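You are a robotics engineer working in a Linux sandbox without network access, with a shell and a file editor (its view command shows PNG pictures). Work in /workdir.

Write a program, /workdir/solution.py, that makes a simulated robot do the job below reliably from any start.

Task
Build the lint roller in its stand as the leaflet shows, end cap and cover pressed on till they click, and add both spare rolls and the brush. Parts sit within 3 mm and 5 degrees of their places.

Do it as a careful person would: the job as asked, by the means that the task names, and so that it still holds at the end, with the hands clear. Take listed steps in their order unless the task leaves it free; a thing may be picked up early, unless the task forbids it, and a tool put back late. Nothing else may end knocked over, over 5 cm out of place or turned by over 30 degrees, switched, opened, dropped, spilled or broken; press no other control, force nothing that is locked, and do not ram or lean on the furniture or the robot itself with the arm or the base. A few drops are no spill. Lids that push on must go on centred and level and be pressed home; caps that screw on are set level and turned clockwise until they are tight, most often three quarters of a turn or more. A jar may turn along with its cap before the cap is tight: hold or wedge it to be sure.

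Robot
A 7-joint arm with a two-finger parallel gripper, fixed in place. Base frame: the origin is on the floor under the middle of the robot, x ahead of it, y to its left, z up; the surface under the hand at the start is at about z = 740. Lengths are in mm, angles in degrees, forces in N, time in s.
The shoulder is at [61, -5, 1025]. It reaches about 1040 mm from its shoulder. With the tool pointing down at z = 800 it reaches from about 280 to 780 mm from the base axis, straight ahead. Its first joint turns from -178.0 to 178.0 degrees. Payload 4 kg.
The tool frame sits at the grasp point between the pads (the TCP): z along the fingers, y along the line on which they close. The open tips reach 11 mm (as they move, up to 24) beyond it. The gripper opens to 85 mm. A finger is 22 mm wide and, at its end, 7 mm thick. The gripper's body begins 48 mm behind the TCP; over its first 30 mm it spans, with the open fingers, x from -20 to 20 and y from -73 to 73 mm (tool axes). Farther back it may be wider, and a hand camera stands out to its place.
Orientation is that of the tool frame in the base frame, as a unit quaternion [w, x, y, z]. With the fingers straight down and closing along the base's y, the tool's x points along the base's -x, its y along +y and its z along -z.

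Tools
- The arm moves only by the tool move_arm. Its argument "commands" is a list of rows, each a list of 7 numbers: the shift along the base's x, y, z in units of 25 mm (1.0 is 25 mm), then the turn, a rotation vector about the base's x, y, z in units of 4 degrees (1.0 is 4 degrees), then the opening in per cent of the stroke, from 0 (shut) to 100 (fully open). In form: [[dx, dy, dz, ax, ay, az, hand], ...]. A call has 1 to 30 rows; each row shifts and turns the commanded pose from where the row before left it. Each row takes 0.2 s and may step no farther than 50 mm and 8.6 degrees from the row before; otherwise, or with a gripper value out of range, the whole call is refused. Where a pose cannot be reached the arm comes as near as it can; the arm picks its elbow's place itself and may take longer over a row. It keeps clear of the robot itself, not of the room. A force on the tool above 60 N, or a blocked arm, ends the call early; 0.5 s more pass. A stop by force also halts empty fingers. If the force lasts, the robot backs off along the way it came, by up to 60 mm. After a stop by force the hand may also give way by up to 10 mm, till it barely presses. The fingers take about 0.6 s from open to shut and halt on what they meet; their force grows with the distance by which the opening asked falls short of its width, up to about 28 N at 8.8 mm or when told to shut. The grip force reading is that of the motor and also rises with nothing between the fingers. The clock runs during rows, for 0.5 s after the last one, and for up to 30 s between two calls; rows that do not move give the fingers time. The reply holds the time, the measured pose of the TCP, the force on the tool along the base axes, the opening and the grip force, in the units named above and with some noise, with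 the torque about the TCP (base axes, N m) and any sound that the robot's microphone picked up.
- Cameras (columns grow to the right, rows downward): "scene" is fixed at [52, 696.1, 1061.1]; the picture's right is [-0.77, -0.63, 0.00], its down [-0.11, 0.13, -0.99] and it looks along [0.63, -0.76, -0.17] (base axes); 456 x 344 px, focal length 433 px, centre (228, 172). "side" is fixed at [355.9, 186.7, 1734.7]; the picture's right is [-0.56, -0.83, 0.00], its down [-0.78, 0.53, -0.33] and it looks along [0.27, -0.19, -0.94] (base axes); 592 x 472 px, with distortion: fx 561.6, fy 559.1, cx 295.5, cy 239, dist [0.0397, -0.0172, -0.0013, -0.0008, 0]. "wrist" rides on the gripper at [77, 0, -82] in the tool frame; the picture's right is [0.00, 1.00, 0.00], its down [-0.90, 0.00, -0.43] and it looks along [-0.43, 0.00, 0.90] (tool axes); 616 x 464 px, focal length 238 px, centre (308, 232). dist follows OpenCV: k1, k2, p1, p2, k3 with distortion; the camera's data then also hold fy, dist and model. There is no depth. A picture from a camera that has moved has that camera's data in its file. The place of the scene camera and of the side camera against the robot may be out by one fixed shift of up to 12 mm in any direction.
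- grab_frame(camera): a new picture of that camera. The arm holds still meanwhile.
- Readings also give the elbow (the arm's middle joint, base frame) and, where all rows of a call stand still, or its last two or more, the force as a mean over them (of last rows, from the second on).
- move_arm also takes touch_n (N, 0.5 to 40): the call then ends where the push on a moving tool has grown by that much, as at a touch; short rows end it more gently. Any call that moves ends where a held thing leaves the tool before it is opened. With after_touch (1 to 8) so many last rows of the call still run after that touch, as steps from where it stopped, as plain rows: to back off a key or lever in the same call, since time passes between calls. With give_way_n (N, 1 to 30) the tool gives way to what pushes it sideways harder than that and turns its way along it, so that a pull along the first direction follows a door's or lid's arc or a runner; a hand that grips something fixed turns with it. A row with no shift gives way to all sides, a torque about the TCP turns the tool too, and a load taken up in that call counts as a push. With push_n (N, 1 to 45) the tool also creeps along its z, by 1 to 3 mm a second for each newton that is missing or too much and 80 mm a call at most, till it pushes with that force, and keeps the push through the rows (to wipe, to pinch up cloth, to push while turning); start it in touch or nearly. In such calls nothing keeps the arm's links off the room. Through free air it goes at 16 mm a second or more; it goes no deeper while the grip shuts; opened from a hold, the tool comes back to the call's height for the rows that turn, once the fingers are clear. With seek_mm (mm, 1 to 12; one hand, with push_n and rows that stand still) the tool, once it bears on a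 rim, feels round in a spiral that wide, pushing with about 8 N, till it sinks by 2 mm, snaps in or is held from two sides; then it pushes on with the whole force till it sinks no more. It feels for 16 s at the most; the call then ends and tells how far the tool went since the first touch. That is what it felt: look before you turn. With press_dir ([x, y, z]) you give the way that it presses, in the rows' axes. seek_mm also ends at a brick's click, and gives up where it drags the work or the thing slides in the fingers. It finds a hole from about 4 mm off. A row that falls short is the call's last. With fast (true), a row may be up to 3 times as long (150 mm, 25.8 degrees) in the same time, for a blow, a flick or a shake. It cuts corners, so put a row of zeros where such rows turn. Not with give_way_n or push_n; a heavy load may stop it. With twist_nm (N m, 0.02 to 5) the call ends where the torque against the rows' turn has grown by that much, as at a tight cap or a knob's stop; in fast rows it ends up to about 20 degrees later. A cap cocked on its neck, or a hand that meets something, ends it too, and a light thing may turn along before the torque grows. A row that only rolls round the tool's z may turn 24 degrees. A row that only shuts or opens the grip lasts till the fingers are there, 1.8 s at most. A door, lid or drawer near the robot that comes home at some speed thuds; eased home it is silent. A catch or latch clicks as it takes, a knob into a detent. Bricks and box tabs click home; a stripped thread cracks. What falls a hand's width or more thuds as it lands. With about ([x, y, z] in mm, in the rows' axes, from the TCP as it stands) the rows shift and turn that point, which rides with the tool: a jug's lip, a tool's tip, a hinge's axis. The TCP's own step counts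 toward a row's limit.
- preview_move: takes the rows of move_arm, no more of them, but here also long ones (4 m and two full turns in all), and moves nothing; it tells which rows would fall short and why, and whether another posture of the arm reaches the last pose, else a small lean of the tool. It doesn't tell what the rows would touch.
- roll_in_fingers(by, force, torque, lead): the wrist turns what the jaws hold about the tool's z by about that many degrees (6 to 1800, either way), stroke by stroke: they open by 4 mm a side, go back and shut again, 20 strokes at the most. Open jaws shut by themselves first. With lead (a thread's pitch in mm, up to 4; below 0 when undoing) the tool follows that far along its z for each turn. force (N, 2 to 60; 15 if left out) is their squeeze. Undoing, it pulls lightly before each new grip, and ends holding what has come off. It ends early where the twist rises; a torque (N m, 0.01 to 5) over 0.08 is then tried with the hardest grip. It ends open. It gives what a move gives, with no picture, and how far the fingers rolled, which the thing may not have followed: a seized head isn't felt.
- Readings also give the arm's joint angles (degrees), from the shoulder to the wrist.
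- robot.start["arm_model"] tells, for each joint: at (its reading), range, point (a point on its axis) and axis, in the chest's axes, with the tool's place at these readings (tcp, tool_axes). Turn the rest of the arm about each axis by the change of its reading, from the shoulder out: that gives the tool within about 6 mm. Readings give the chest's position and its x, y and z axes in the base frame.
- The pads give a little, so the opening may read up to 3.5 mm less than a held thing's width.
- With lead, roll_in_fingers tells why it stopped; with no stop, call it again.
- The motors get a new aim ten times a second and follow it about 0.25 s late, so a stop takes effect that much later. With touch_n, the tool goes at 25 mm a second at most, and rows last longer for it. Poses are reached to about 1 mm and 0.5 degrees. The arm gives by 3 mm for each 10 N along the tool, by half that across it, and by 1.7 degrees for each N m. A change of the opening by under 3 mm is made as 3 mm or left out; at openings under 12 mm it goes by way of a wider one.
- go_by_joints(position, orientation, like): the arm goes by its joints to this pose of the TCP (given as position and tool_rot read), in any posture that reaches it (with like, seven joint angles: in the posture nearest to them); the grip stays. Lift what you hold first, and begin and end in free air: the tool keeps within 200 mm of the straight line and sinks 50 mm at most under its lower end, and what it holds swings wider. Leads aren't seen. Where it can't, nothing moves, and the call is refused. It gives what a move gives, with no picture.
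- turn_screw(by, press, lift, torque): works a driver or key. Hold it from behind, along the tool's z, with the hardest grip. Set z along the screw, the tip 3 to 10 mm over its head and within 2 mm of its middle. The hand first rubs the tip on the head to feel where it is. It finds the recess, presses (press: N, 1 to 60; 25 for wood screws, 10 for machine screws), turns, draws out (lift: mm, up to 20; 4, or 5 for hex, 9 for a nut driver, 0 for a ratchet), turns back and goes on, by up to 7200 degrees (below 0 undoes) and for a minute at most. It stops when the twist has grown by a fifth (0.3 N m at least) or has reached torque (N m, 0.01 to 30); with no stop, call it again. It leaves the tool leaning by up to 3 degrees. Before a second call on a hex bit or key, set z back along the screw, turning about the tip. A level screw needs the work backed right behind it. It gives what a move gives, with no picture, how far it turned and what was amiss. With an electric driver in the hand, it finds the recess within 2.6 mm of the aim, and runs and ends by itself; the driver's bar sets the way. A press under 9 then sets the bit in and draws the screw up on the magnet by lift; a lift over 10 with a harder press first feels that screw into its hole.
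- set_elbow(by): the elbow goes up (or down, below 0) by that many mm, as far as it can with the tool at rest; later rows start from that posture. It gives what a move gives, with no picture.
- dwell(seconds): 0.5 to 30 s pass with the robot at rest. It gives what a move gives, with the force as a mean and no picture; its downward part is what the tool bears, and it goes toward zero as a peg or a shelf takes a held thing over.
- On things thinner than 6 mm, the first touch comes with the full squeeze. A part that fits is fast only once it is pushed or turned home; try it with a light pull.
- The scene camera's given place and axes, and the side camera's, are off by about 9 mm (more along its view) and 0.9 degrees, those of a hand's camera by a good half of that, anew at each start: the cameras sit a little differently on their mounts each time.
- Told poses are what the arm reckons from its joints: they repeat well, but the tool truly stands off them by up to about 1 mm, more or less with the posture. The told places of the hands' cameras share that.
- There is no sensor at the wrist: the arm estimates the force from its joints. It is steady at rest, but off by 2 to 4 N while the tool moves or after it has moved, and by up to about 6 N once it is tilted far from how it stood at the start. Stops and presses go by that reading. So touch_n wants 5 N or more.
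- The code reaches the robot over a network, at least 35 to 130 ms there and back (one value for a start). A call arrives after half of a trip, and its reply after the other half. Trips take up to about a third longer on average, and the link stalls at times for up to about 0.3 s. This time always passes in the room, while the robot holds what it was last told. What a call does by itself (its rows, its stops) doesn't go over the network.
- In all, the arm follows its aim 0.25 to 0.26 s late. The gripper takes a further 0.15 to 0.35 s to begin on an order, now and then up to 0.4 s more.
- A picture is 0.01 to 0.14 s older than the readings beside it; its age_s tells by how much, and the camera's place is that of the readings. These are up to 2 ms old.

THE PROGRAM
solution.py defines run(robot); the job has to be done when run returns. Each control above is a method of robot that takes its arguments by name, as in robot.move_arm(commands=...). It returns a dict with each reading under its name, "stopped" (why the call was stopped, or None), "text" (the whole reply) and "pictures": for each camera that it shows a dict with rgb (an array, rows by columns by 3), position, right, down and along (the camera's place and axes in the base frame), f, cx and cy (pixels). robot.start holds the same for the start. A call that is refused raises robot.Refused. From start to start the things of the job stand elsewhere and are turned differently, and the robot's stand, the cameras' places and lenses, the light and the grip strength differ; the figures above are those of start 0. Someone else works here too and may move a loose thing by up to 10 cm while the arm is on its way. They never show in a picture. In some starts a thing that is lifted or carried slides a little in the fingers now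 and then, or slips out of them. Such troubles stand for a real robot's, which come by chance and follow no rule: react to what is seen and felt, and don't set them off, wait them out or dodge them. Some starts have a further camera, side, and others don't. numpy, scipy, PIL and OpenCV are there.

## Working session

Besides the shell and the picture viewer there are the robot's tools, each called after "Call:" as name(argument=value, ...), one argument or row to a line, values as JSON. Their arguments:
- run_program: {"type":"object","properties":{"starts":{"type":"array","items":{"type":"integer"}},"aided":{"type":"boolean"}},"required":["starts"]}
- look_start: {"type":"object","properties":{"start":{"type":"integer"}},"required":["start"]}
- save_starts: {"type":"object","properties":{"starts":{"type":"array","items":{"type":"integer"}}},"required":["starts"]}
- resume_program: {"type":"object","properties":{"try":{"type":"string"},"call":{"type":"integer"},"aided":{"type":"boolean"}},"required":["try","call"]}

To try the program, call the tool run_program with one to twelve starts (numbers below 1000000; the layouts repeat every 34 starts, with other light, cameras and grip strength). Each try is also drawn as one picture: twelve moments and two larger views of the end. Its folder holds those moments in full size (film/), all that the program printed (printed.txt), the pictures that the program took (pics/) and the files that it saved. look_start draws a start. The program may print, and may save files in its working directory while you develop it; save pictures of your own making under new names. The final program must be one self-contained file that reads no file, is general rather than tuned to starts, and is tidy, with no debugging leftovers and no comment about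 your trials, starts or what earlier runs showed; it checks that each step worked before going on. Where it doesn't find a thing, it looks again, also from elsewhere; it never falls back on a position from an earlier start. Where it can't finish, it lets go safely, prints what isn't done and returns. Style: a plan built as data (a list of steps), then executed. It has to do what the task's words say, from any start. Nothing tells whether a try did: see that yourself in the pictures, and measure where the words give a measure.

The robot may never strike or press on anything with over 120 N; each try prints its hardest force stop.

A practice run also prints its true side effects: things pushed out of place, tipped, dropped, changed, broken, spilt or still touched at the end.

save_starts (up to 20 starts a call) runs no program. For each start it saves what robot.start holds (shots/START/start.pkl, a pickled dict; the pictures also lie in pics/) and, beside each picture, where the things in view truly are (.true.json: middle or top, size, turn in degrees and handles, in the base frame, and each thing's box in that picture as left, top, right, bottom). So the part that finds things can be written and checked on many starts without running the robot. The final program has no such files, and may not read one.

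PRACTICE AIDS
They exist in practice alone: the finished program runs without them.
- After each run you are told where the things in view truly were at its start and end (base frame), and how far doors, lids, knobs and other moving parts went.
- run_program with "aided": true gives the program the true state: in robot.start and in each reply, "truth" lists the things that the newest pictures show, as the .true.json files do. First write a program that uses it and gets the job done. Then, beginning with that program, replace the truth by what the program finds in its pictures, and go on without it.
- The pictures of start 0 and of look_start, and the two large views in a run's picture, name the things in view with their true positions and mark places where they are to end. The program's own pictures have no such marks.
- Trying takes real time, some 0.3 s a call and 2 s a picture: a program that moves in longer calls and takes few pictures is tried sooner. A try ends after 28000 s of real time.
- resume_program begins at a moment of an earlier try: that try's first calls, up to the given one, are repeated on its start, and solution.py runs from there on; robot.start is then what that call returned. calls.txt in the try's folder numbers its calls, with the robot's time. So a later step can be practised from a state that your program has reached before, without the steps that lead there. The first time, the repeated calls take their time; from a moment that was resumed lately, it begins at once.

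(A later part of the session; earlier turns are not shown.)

View /workdir/v.png

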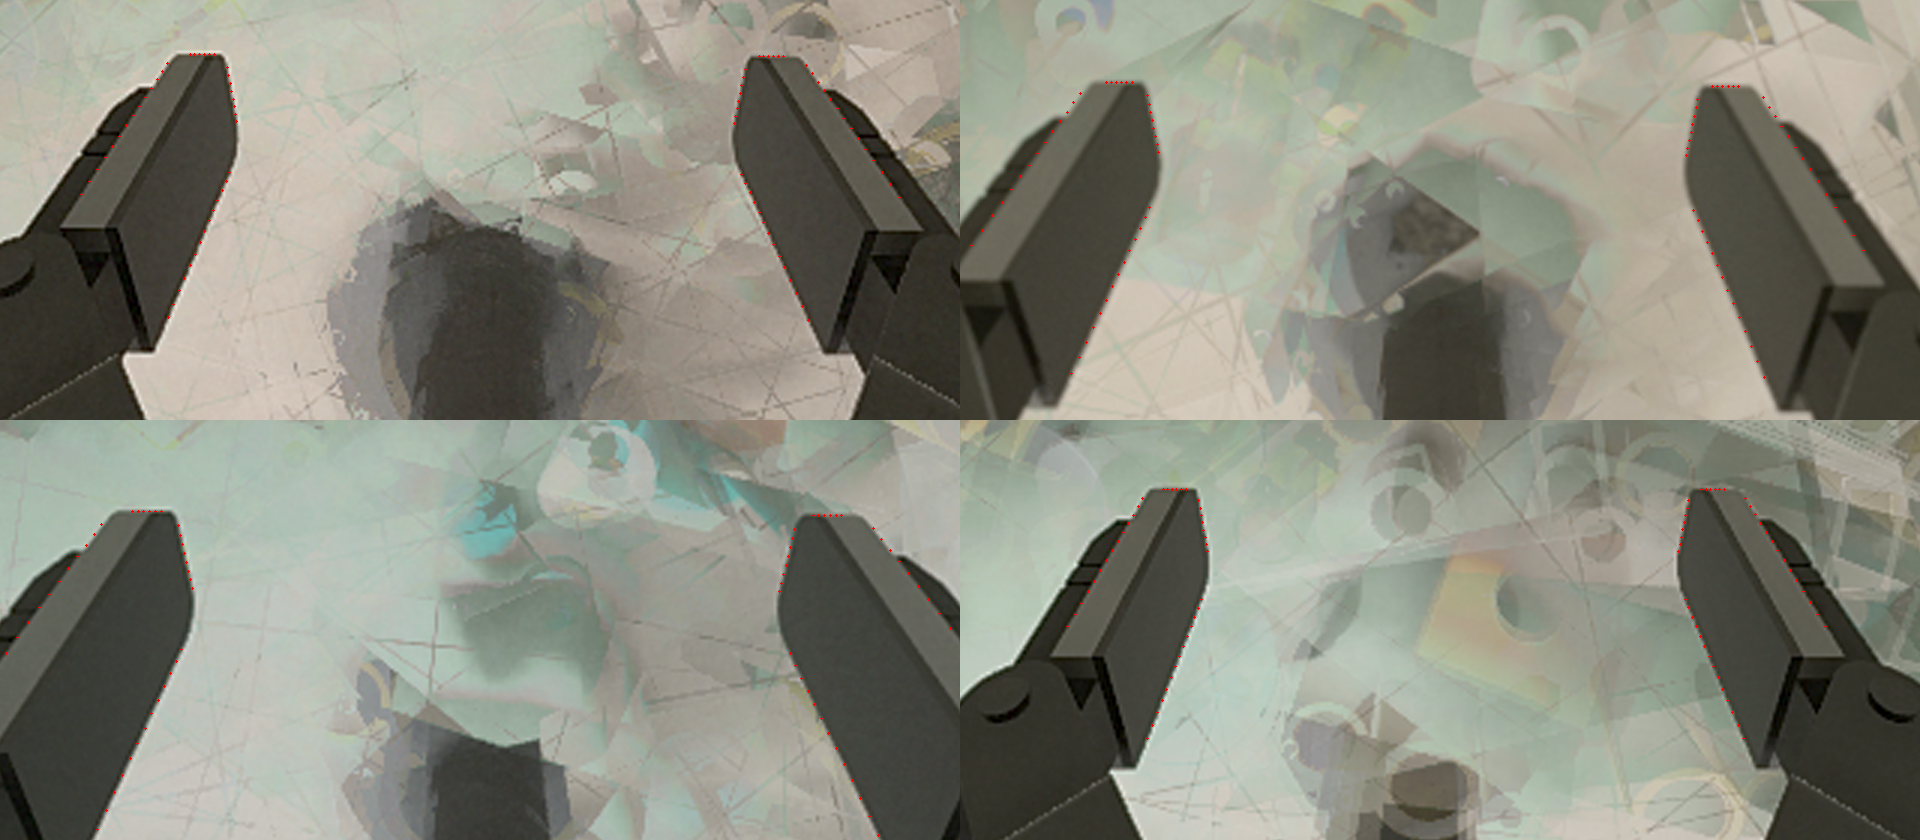

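```bash
cd /workdir && ls -la . src dev && cat src/a_geometry.py
```

```text
.:
total 27692
drwxr-xr-x  8 agent agent    4096 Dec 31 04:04 .
drwxr-xr-x 22 root  root     4096 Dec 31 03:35 ..
drwxr-xr-x  2 agent agent    4096 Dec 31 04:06 dev
-rw-r--r--  1 agent agent 2751134 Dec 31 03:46 m_scene0.png
-rw-r--r--  1 agent agent 2848092 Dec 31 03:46 m_scene1.png
-rw-r--r--  1 agent agent 2856276 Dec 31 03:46 m_scene2.png
-rw-r--r--  1 agent agent 2657899 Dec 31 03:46 m_side0.png
-rw-r--r--  1 agent agent 2699865 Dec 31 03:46 m_side1.png
-rw-r--r--  1 agent agent 2669064 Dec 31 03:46 m_side2.png
-rw-r--r--  1 agent agent 2519184 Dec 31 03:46 m_wrist0.png
-rw-r--r--  1 agent agent 2539960 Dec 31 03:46 m_wrist1.png
-rw-r--r--  1 agent agent 2568622 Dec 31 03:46 m_wrist2.png
drwxr-xr-x  2 agent agent    4096 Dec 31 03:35 pics
drwxr-xr-x 17 agent agent    4096 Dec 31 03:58 runs
drwxr-xr-x 42 agent agent    4096 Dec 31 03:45 shots
-rw-r--r--  1 agent agent    6839 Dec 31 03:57 solution.py
drwxr-xr-x  2 agent agent    4096 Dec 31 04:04 src
drwxr-xr-x  3 agent agent    4096 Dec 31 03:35 start0
-rw-r--r--  1 agent agent     600 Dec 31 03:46 summ.py
-rw-r--r--  1 agent agent   39990 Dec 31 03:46 summ.txt
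-rw-r--r--  1 agent agent     929 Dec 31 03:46 summ2.py
-rw-r--r--  1 agent agent 1458022 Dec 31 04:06 v.png
-rw-r--r--  1 agent agent 2668338 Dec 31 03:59 v1.png

dev:
total 120
drwxr-xr-x 2 agent agent 4096 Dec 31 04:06 .
drwxr-xr-x 8 agent agent 4096 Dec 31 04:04 ..
-rw-r--r-- 1 agent agent 1767 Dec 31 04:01 D.pkl
-rw-r--r-- 1 agent agent 2872 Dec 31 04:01 D2.pkl
-rw-r--r-- 1 agent agent 1634 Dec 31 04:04 ba.py
-rw-r--r-- 1 agent agent 1800 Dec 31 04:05 ba0.pkl
-rw-r--r-- 1 agent agent 1800 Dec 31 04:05 ba1.pkl
-rw-r--r-- 1 agent agent 1800 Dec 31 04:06 ba10.pkl
-rw-r--r-- 1 agent agent 1800 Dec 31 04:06 ba11.pkl
-rw-r--r-- 1 agent agent 1800 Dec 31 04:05 ba2.pkl
-rw-r--r-- 1 agent agent 1800 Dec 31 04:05 ba3.pkl
-rw-r--r-- 1 agent agent 1800 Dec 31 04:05 ba4.pkl
-rw-r--r-- 1 agent agent 1800 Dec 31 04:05 ba5.pkl
-rw-r--r-- 1 agent agent 1800 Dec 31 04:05 ba6.pkl
-rw-r--r-- 1 agent agent 1800 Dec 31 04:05 ba7.pkl
-rw-r--r-- 1 agent agent 1800 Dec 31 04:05 ba8.pkl
-rw-r--r-- 1 agent agent 1800 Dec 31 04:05 ba9.pkl
-rw-r--r-- 1 agent agent 3004 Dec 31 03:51 base.py
-rw-r--r-- 1 agent agent  321 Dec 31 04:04 build.py
-rw-r--r-- 1 agent agent  251 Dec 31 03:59 data.py
-rw-r--r-- 1 agent agent 4386 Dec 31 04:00 dims.py
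-rw-r--r-- 1 agent agent 2039 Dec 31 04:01 dims2.py
-rw-r--r-- 1 agent agent 1938 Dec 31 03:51 kin.py
-rw-r--r-- 1 agent agent 1749 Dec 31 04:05 lib.py
-rw-r--r-- 1 agent agent  675 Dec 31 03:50 mont.py
-rw-r--r-- 1 agent agent 1973 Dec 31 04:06 pads.py
-rw-r--r-- 1 agent agent  837 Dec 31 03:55 pk.py
-rw-r--r-- 1 agent agent 4297 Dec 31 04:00 vis0.py

src:
total 28
drwxr-xr-x 2 agent agent 4096 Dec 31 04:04 .
drwxr-xr-x 8 agent agent 4096 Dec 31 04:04 ..
-rw-r--r-- 1 agent agent 8858 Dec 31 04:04 a_geometry.py
-rw-r--r-- 1 agent agent 6813 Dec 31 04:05 b_pictures.py
from collections import namedtuple
from dataclasses import dataclass, field

import cv2
import numpy as np
from scipy import ndimage
from scipy.spatial.transform import Rotation

TABLE = 740.0
UP = np.array([0.0, 0.0, 1.0])
inv = np.linalg.inv


class Trouble(Exception):
    """A step went wrong in a way that a fresh look and another attempt may mend."""


# ---------------------------------------------------------------- poses

def pose(p=(0, 0, 0), R=np.eye(3)):
    T = np.eye(4)
    T[:3, :3], T[:3, 3] = R, p
    return T


def shift(x=0.0, y=0.0, z=0.0):
    return pose((x, y, z))


def turn(axis, degrees):
    return pose(R=Rotation.from_euler(axis, degrees, degrees=True).as_matrix())


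def twist(v):
    return pose(v[:3], Rotation.from_rotvec(v[3:], degrees=True).as_matrix())


def apply(T, points):
    return np.asarray(points, float) @ T[:3, :3].T + T[:3, 3]


def moved(T, by):
    """The pose (or poses) T, shifted along the base axes."""
    T = np.array(T)
    T[..., :3, 3] += by
    return T


def rotation_between(A, B):
    """Rotation vector, in degrees and base axes, that turns pose A into pose B."""
    return Rotation.from_matrix(B[:3, :3] @ A[:3, :3].T).as_rotvec(degrees=True)


def unit(v):
    return v / (np.linalg.norm(v, axis=-1, keepdims=True) + 1e-12)


def lean_of(T):
    """Angle between a pose's z axis and the vertical."""
    return np.degrees(np.arccos(np.clip(T[2, 2], -1, 1)))


# ---------------------------------------------------------------- shapes
# A shape is a list of prisms: rounded rectangles about (x, 0), drawn up from z0 to z1.

Prism = namedtuple('Prism', 'x half z0 z1 bore')


def tube(radius, z0, z1, bore=None, x=0.0):
    return Prism(x, (radius,) * 3, z0, z1, bore and (bore,) * 3)


def block(half, z0, z1, bore=None, x=0.0):
    return Prism(x, half, z0, z1, bore)


def flat_distance(x, y, half):
    hx, hy, corner = half
    a, b = np.abs(x) - hx + corner, np.abs(y) - hy + corner
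    return np.hypot(np.maximum(a, 0), np.maximum(b, 0)) + np.minimum(np.maximum(a, b), 0) - corner


def distance_to(shape, points):
    """Signed distance from points to the shape, with its bores taken as filled."""
    best = np.inf
    for s in shape:
        a = flat_distance(points[..., 0] - s.x, points[..., 1], s.half)
        b = np.maximum(s.z0 - points[..., 2], points[..., 2] - s.z1)
        best = np.minimum(best, np.hypot(np.maximum(a, 0), np.maximum(b, 0)) + np.minimum(np.maximum(a, b), 0))
    return best


def outline(half, spacing=3.0):
    """Points round a rounded rectangle, and the outward normals there."""
    hx, hy, corner = half
    count = 4 * int(corner * np.pi / 2 / spacing + 1.5) if corner > 1 else 0
    angle = (np.arange(count) + 0.5) * 2 * np.pi / max(count, 1)
    normals = [np.c_[np.cos(angle), np.sin(angle)]]
    points = [np.sign(normals[0]) * [hx - corner, hy - corner] + corner * normals[0]]
    for axis, (along, across) in enumerate([(hx - corner, hy), (hy - corner, hx)]):
        count = min(int(2 * along / spacing), 30)
        for side in (1, -1):
            edge = np.c_[(2 * np.arange(count) + 1 - count) / max(count, 1) * along, np.full(count, side * across)]
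            points.append(np.roll(edge, axis, 1))
            normals.append(np.roll(np.tile([0.0, side], (count, 1)), axis, 1))
    return np.vstack(points), np.vstack(normals)


def contour(shape, eye):
    """Points and tangents on all the rims of a shape and on its flanks as seen from eye."""
    points, tangents = [], []
    for s in shape:
        for half in filter(None, (s.half, s.bore)):
            P, N = outline(half)
            for z in (s.z0, s.z1):
                points.append(np.c_[P + [s.x, 0], np.full(len(P), z)])
                tangents.append(np.c_[-N[:, 1], N[:, 0], np.zeros(len(P))])
        hx, hy, corner = s.half
        e = eye[:2] - [s.x, 0]
        if flat_distance(*e, s.half) < 1:
            continue
        centres = np.array([[1, 1], [1, -1], [-1, 1], [-1, -1]]) * [hx - corner, hy - corner]
        bearing = np.arctan2(*(e - centres).T[::-1])
        spread = np.arccos(corner / np.linalg.norm(e - centres, axis=1))
        count = int((s.z1 - s.z0) / 3) + 1
        z = s.z0 + (s.z1 - s.z0) * (np.arange(count) + 0.5) / count
        for side in (1, -1):
            touch = centres + corner * np.c_[np.cos(bearing + side * spread), np.sin(bearing + side * spread)]
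            ray = touch - e
            flank = touch[np.argmin(side * np.arctan2(e[1] * ray[:, 0] - e[0] * ray[:, 1], -ray @ e))]
            points.append(np.c_[np.tile(flank + [s.x, 0], (count, 1)), z])
            tangents.append(np.tile(UP, (count, 1)))
    return np.vstack(points), np.vstack(tangents)


def blocked(shape, points, eye):
    """Which of the lines of sight from eye to the points pass through the shape."""
    ray = eye - points
    rise = np.where(np.abs(ray[:, 2]) < 1e-6, 1e-6, ray[:, 2])
    run = np.maximum((ray[:, :2] ** 2).sum(1), 1e-6)
    hit = np.zeros(len(points), bool)
    for s in shape:
        low, high = (s.z0 + 0.15 - points[:, 2]) / rise, (s.z1 - 0.15 - points[:, 2]) / rise
        nearest = (([s.x, 0] - points[:, :2]) * ray[:, :2]).sum(1) / run
        span = np.hypot(*s.half[:2]) / np.sqrt(run)
        t0 = np.maximum(np.maximum(np.minimum(low, high), nearest - span), 0)
        t1 = np.minimum(np.minimum(np.maximum(low, high), nearest + span), 1)
        k = np.flatnonzero(t1 > t0)
        t = t0[k, None] + (t1 - t0)[k, None] * np.linspace(0, 1, 12)
        x, y = points[k, :1] + t * ray[k, :1] - s.x, points[k, 1:2] + t * ray[k, 1:2]
        inside = flat_distance(x, y, s.half) < -0.15
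        if s.bore:
            inside &= flat_distance(x, y, s.bore) > 0.15
        hit[k] |= inside.any(1)
    return hit


def skin(shape, spacing):
    """Points spread over the outer surface of a shape."""
    points = []
    for s in shape:
        rim = outline(s.half, spacing)[0] + [s.x, 0]
        for z in np.linspace(s.z0, s.z1, int((s.z1 - s.z0) / spacing) + 2):
            points.append(np.c_[rim, np.full(len(rim), z)])
        points.append([[s.x, 0, s.z0], [s.x, 0, s.z1]])
    return np.vstack(points)


# ---------------------------------------------------------------- the kit
# Every part has its origin in the middle of its lower end, and z up, as it stands when built in.

SHAPES = {
    'stand': [block((135, 42, 20.5), 0, 12), tube(20, 12, 44.5, 12.2, x=-95), tube(15, 12, 51, x=-22),
              tube(15, 12, 51, x=43), block((14.7, 27.7, 0.5), 12, 37.5, (10.5, 22.5, 0.3), x=104.3)],
    'handle': [tube(11.2, 0.3, 73.3), tube(27.8, 73.3, 77.7), tube(5.9, 77.7, 169)],
    'spool': [tube(15, 0.3, 81.3, 6.2)],
    'roll': [tube(22.9, 0.3, 79.3, 15.5)],
    'cap': [tube(18.8, 0.3, 15.4)],
    'cover': [tube(27.3, 0, 105.6)],
    'brush': [block((10, 22, 3), 0, 59.3), block((7.2, 10.8, 4), 59.3, 108.5)],
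}


@dataclass(eq=False)
class Thing:
    kind: str
    T: np.ndarray

    @property
    def shape(self):
        return SHAPES[self.kind]

    @property
    def length(self):
        return max(s.z1 for s in self.shape)

    @property
    def middle(self):
        return apply(self.T, UP * self.length / 2)


# ---------------------------------------------------------------- the hand

STROKE = 85.0


def finger_tip(opening):
    """How far the finger tips reach beyond the TCP."""
    return np.sqrt(57.5 ** 2 - (opening / 2 - 5.7) ** 2) - 33.0


def finger_balls(opening):
    """Balls (x, y, z, radius in tool axes) round the pads and round the links behind them."""
    tip, inner = finger_tip(opening), opening / 2
    knuckle = np.array([inner + 7.5, tip - 44.5])
    heel = knuckle + [18, -6.5]
    crank = np.array([55.2, -63.5]) + np.array([6.9, -23.8]) * opening / STROKE
    pads = [(x, inner + 3.8, tip - 3.8 - 7.5 * k, 3.8) for x in (-7.3, 0, 7.3) for k in range(5)]
    links = [(x, inner + 9.5, tip - z, 5) for x in (-3, 3) for z in (12, 20, 28)]
    for t in np.linspace(0, 1, 6):
        links += [(x, *(knuckle + t * ([13.2, -77.5] - knuckle)), 6.5) for x in (-13, 0, 13)]
        links += [(x, *(heel + t * (crank - heel)), 7.5) for x in (-7, 7)]
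    links += [(x, *(knuckle + heel) / 2, 7) for x in (-7, 7)]
    return [np.vstack([balls, np.array(balls) * [1, -1, 1, 1]]) for balls in (pads, links)]


PALM_BALLS = np.array([(x, y, -64, 14) for x in (-6, 6) for y in (-14, 0, 14)]
                      + [(0, y, -88, 22) for y in (-28, 0, 28)], float)
WRIST_BALLS = np.array([(0, 0, -z, 40) for z in (120, 145, 170, 195)] + [(0, 0, -z, 48) for z in (225, 255, 285, 315)]
                       + [(-40, y, z, 15) for y in (-6, 6) for z in (-95, -118)]
                       + [(82, 0, -100, 26), (55, 0, -115, 15)] + [(58, y, -150, 28) for y in (-22, 0, 22)], float)


def hand_balls(opening):
    return np.vstack([*finger_balls(opening), PALM_BALLS, WRIST_BALLS])
```

```bash
cd /workdir && cat src/b_pictures.py && cat dev/lib.py dev/data.py dev/pk.py dev/build.py
```

```text
# ---------------------------------------------------------------- pictures

class Lens:
    """The hand camera's mount: where it is said to sit on the tool, and how far off that is."""

    def __init__(self):
        self.pairs = []
        self.mount, self.bias, self.error = np.eye(4), np.zeros(3), np.eye(4)

    def note(self, tool, picture):
        """Learns the told mount, and the fixed shift of told camera places against the arm's readings."""
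        self.pairs.append((tool, told_pose(picture)))
        A = np.vstack([np.c_[T[:3, :3], np.eye(3)] for T, _ in self.pairs] + [np.c_[np.zeros((3, 3)), 0.1 * np.eye(3)]])
        b = np.concatenate([C[:3, 3] - T[:3, 3] for T, C in self.pairs] + [np.zeros(3)])
        x = np.linalg.lstsq(A, b, rcond=None)[0]
        turned = Rotation.from_matrix([T[:3, :3].T @ C[:3, :3] for T, C in self.pairs]).mean()
        self.mount, self.bias = pose(x[:3], turned.as_matrix()), x[3:]


def told_pose(picture):
    axes = np.stack([picture['right'], picture['down'], picture['along']], 1)
    return pose(picture['position'], Rotation.from_matrix(axes).as_matrix())


class View:
    """One picture of the hand camera."""

    def __init__(self, picture, lens, opening):
        self.lens, self.opening, self.told = lens, opening, told_pose(picture)
        self.focal = np.array([picture['f'], picture.get('fy', picture['f'])])
        self.centre = np.array([picture['cx'], picture['cy']]) - 0.5
        self.rgb = np.asarray(picture['rgb'])
        if 'dist' in picture:
            K = np.array([[self.focal[0], 0, self.centre[0]], [0, self.focal[1], self.centre[1]], [0, 0, 1]])
            self.rgb = cv2.undistort(self.rgb, K, np.asarray(picture['dist'], float))
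        logs = np.log(self.rgb.astype(np.float32) + 15)
        grey = logs.mean(2, keepdims=True)
        self.contrast = cv2.GaussianBlur(grey + 1.5 * (logs - grey), (0, 0), 0.6)
        self.mask_hand()

    @property
    def T(self):
        return moved(self.told, -self.lens.bias) @ self.lens.error

    @property
    def tool(self):
        return moved(self.told, -self.lens.bias) @ inv(self.lens.mount)

    @property
    def eye(self):
        return self.T[:3, 3]

    def project(self, points):
        local = apply(inv(self.T), points)
        return local[..., :2] / np.maximum(local[..., 2:], 1) * self.focal + self.centre

    def mask_hand(self):
        """Marks the pixels that show the room, not the hand."""
        self.room = np.zeros(self.rgb.shape[:2], np.uint8)
        self.room[4:-4, 4:-4] = 1
        pads, links = finger_balls(self.opening)
        cube = np.array([(x, y, z) for x in (-1, 1) for y in (-1, 1) for z in (-1, 1)])
        body = np.vstack([links, PALM_BALLS, WRIST_BALLS[:1]])
        groups = [pads[pads[:, 1] * side > 0] for side in (1, -1)] + [ball[None] for ball in body]
        for balls in groups:
            corners = (balls[:, None, :3] + cube * (balls[:, None, 3:] + 1)).reshape(-1, 3)
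            pixels = np.clip(self.project(apply(self.tool, corners)), -3000, 3000)
            cv2.fillConvexPoly(self.room, cv2.convexHull(pixels.astype(np.int32)), 0)

    def sample(self, image, pixels):
        """Values of an image at pixels (any array of them); zero outside the picture."""
        grid = np.reshape(pixels, (len(pixels), -1, 2)).astype(np.float32)
        values = cv2.remap(image, grid, None, cv2.INTER_LINEAR)
        return values.reshape(pixels.shape[:-1] + image.shape[2:])

    def shows(self, points):
        return self.sample(self.room, self.project(points)) > 0

    def edge_strength(self, pixels, normals, reach):
        """Contrast across each contour point, every half pixel out to reach on both sides."""
        steps = np.arange(-reach - 1, reach + 1.01, 0.5)
        across = pixels[:, None] + steps[:, None] * normals[:, None]
        along = (normals[:, ::-1] * [1, -1])[:, None]
        profile = sum(self.sample(self.contrast, across + k * along) for k in (-1, 0, 1)) / 3
        return steps[1:-1], np.linalg.norm(profile[:, 2:] - profile[:, :-2], axis=2)

    def nearest_edges(self, pixels, normals, reach):
        """Offset along the normal and strength of the likeliest edge near each contour point."""
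        steps, g = self.edge_strength(pixels, normals, reach)
        peaks = (g[:, 1:-1] >= g[:, :-2]) & (g[:, 1:-1] > g[:, 2:])
        at = np.argmax(peaks * np.sqrt(g[:, 1:-1]) * np.exp(-(steps[1:-1] / reach) ** 2), 1)
        rows = np.arange(len(g))
        a, b, c = (g[rows, at + k] for k in range(3))
        found = peaks[rows, at]
        return (steps[at + 1] + 0.25 * (a - c) / np.minimum(a - 2 * b + c, -1e-9)) * found, b * found

    def trace(self, points, tangents):
        """Pixels and picture normals of contour points."""
        pixels = self.project(points)
        along = unit(self.project(points + 0.1 * tangents) - pixels)
        return pixels, along[:, ::-1] * [1, -1]

    def in_sight(self, points, things):
        """Which points neither the hand nor any of the opaque things hides."""
        seen = self.shows(points)
        for thing in things:
            if thing.kind != 'cover' and seen.any():
                local = inv(thing.T)
                seen[seen] = ~blocked(thing.shape, apply(local, points[seen]), apply(local, self.eye))
        return seen

    def contour_of(self, thing, others=()):
        """The points and tangents of a thing's contour that this picture can show."""
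        P, tangents = contour(thing.shape, apply(inv(thing.T), self.eye))
        points = apply(thing.T, P)
        seen = self.in_sight(points, [thing, *(t for t in others if t is not thing)])
        return points[seen], tangents[seen] @ thing.T[:3, :3].T

    def misfit(self, points, tangents, reach):
        """For contour points: pixels to the edge, weights, and pixels gained per mm of shift."""
        pixels, normals = self.trace(points, tangents)
        offset, strength = self.nearest_edges(pixels, normals, reach)
        local = apply(inv(self.T), points)
        gain = normals * self.focal / local[:, 2:]
        gain = np.c_[gain, -(gain * local[:, :2]).sum(1) / local[:, 2]]
        return offset, np.clip((strength - 0.015) / 0.06, 0, 1), gain @ self.T[:3, :3].T


def twist_gain(gain, points, pivot):
    """Pixels gained per mm of shift and per degree of turn about pivot."""
    return np.c_[gain, np.radians(np.cross(points - pivot, gain))]


def robust_step(J, offset, weight, scale, stiffness, pull):
    """Least squares step that heeds outliers little; stiffness draws the step toward pull."""
    step = np.zeros(J.shape[1])
    for _ in range(6):
        w = weight / (1 + ((offset - J @ step) / scale) ** 2)
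        step = np.linalg.solve((J.T * w) @ J + np.diag(stiffness), (J.T * w) @ offset + stiffness * pull)
    return step
import sys,pickle,time,types; sys.path.insert(0,'/workdir/dev')
import build
exec(compile(build.source(),'sol','exec'))
from data import load
from pk import mont,pic
np.set_printoptions(precision=2,suppress=True,linewidth=170)
NAMES={'roller stand':'stand','roller handle':'handle','spool':'spool','sticky roll':'roll','end cap':'cap','roller cover':'cover','clothes brush':'brush'}
def true_things(truth):
    out=[]
    for t in truth:
        if t['name'] not in NAMES: continue
        k=NAMES[t['name']]; c=t['centre']
        if any(o.kind==k and np.linalg.norm(o.middle-c)<20 for o in out): continue
        if k=='cover': T=shift(c[0],c[1],767.3)@turn('z',t['yaw'])@turn('y',90)@shift(z=-52.8)
        else: T=shift(c[0],c[1],740)@turn('z',t['yaw'])
        out.append(Thing(k,T))
    return out
def tool_pose(st):
    q=st['tool_rot']; return pose(st['position'],Rotation.from_quat([*q[1:],q[0]]).as_matrix())
def views_of(s):
    d=load(s); st=pickle.load(open(f'/workdir/shots/{s}/start.pkl','rb'))
    lens=Lens(); lens.note(tool_pose(st),st['pictures']['wrist'])
    for v in d['views']: lens.note(tool_pose(v['state']),v['pic'])
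    V=[]
    for v in d['views']:
        V.append(View(v['pic'],lens,v['state']['opening'])); V[-1].name=v['name']
    return d,lens,V
def overlay(v,things,z=1,gamma=1,mask=False,col=(255,0,0)):
    im=(255*(v.rgb/255.)**gamma).astype(np.uint8)
    if mask: im[v.room==0]=im[v.room==0]//2+np.array([0,0,90],np.uint8)
    im=cv2.resize(im,None,fx=z,fy=z,interpolation=cv2.INTER_CUBIC)
    for t in things:
        P,_=v.contour_of(t,things)
        for u in (v.project(P)+.5)*z:
            if z>=2: cv2.circle(im,(int(u[0]),int(u[1])),1,col,-1)
            else: im[int(u[1]),int(u[0])]=col
    return im
import pickle,cv2,numpy as np,glob
def load(s,run=None):
    f=sorted(glob.glob(f'/workdir/runs/{run or "*"}_start{s}/data.pkl'))[0]
    d=pickle.load(open(f,'rb'))
    for v in d['views']: v['pic']['rgb']=cv2.imdecode(v['pic']['rgb'],1)
    return d
import sys,pickle,numpy as np
from PIL import Image, ImageDraw
def pic(f):
    r=pickle.load(open(f,'rb')); return list(r['pictures'].values())[0]
def mont(ims,cols=3,out='/workdir/v.png',scale=1,names=None):
    ims=[Image.fromarray(np.asarray(i).astype(np.uint8)) for i in ims]
    w,h=int(max(i.width for i in ims)*scale),int(max(i.height for i in ims)*scale)
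    W=Image.new('RGB',(w*cols,h*((len(ims)+cols-1)//cols)))
    for i,im in enumerate(ims):
        im=im.resize((int(im.width*scale),int(im.height*scale)),Image.LANCZOS)
        if names: ImageDraw.Draw(im).text((3,3),str(names[i]),fill=(255,255,0))
        W.paste(im,((i%cols)*w,(i//cols)*h))
    W.save(out)
if __name__=='__main__':
    d=sys.argv[3]; mont([pic(f'{d}/{n}.pkl')['rgb'] for n in sys.argv[4:]],int(sys.argv[1]),scale=float(sys.argv[2]),names=sys.argv[4:])
import glob,sys
def source(upto='z'):
    return ''.join(open(f).read() for f in sorted(glob.glob('/workdir/src/*.py')) if f.split('/')[-1][0]<=upto)
if __name__=='__main__':
    s=source()
    for f in sys.argv[1:]: s+='\n\n'+open(f).read()
    open('/workdir/solution.py','w').write(s); compile(s,'solution.py','exec')
```

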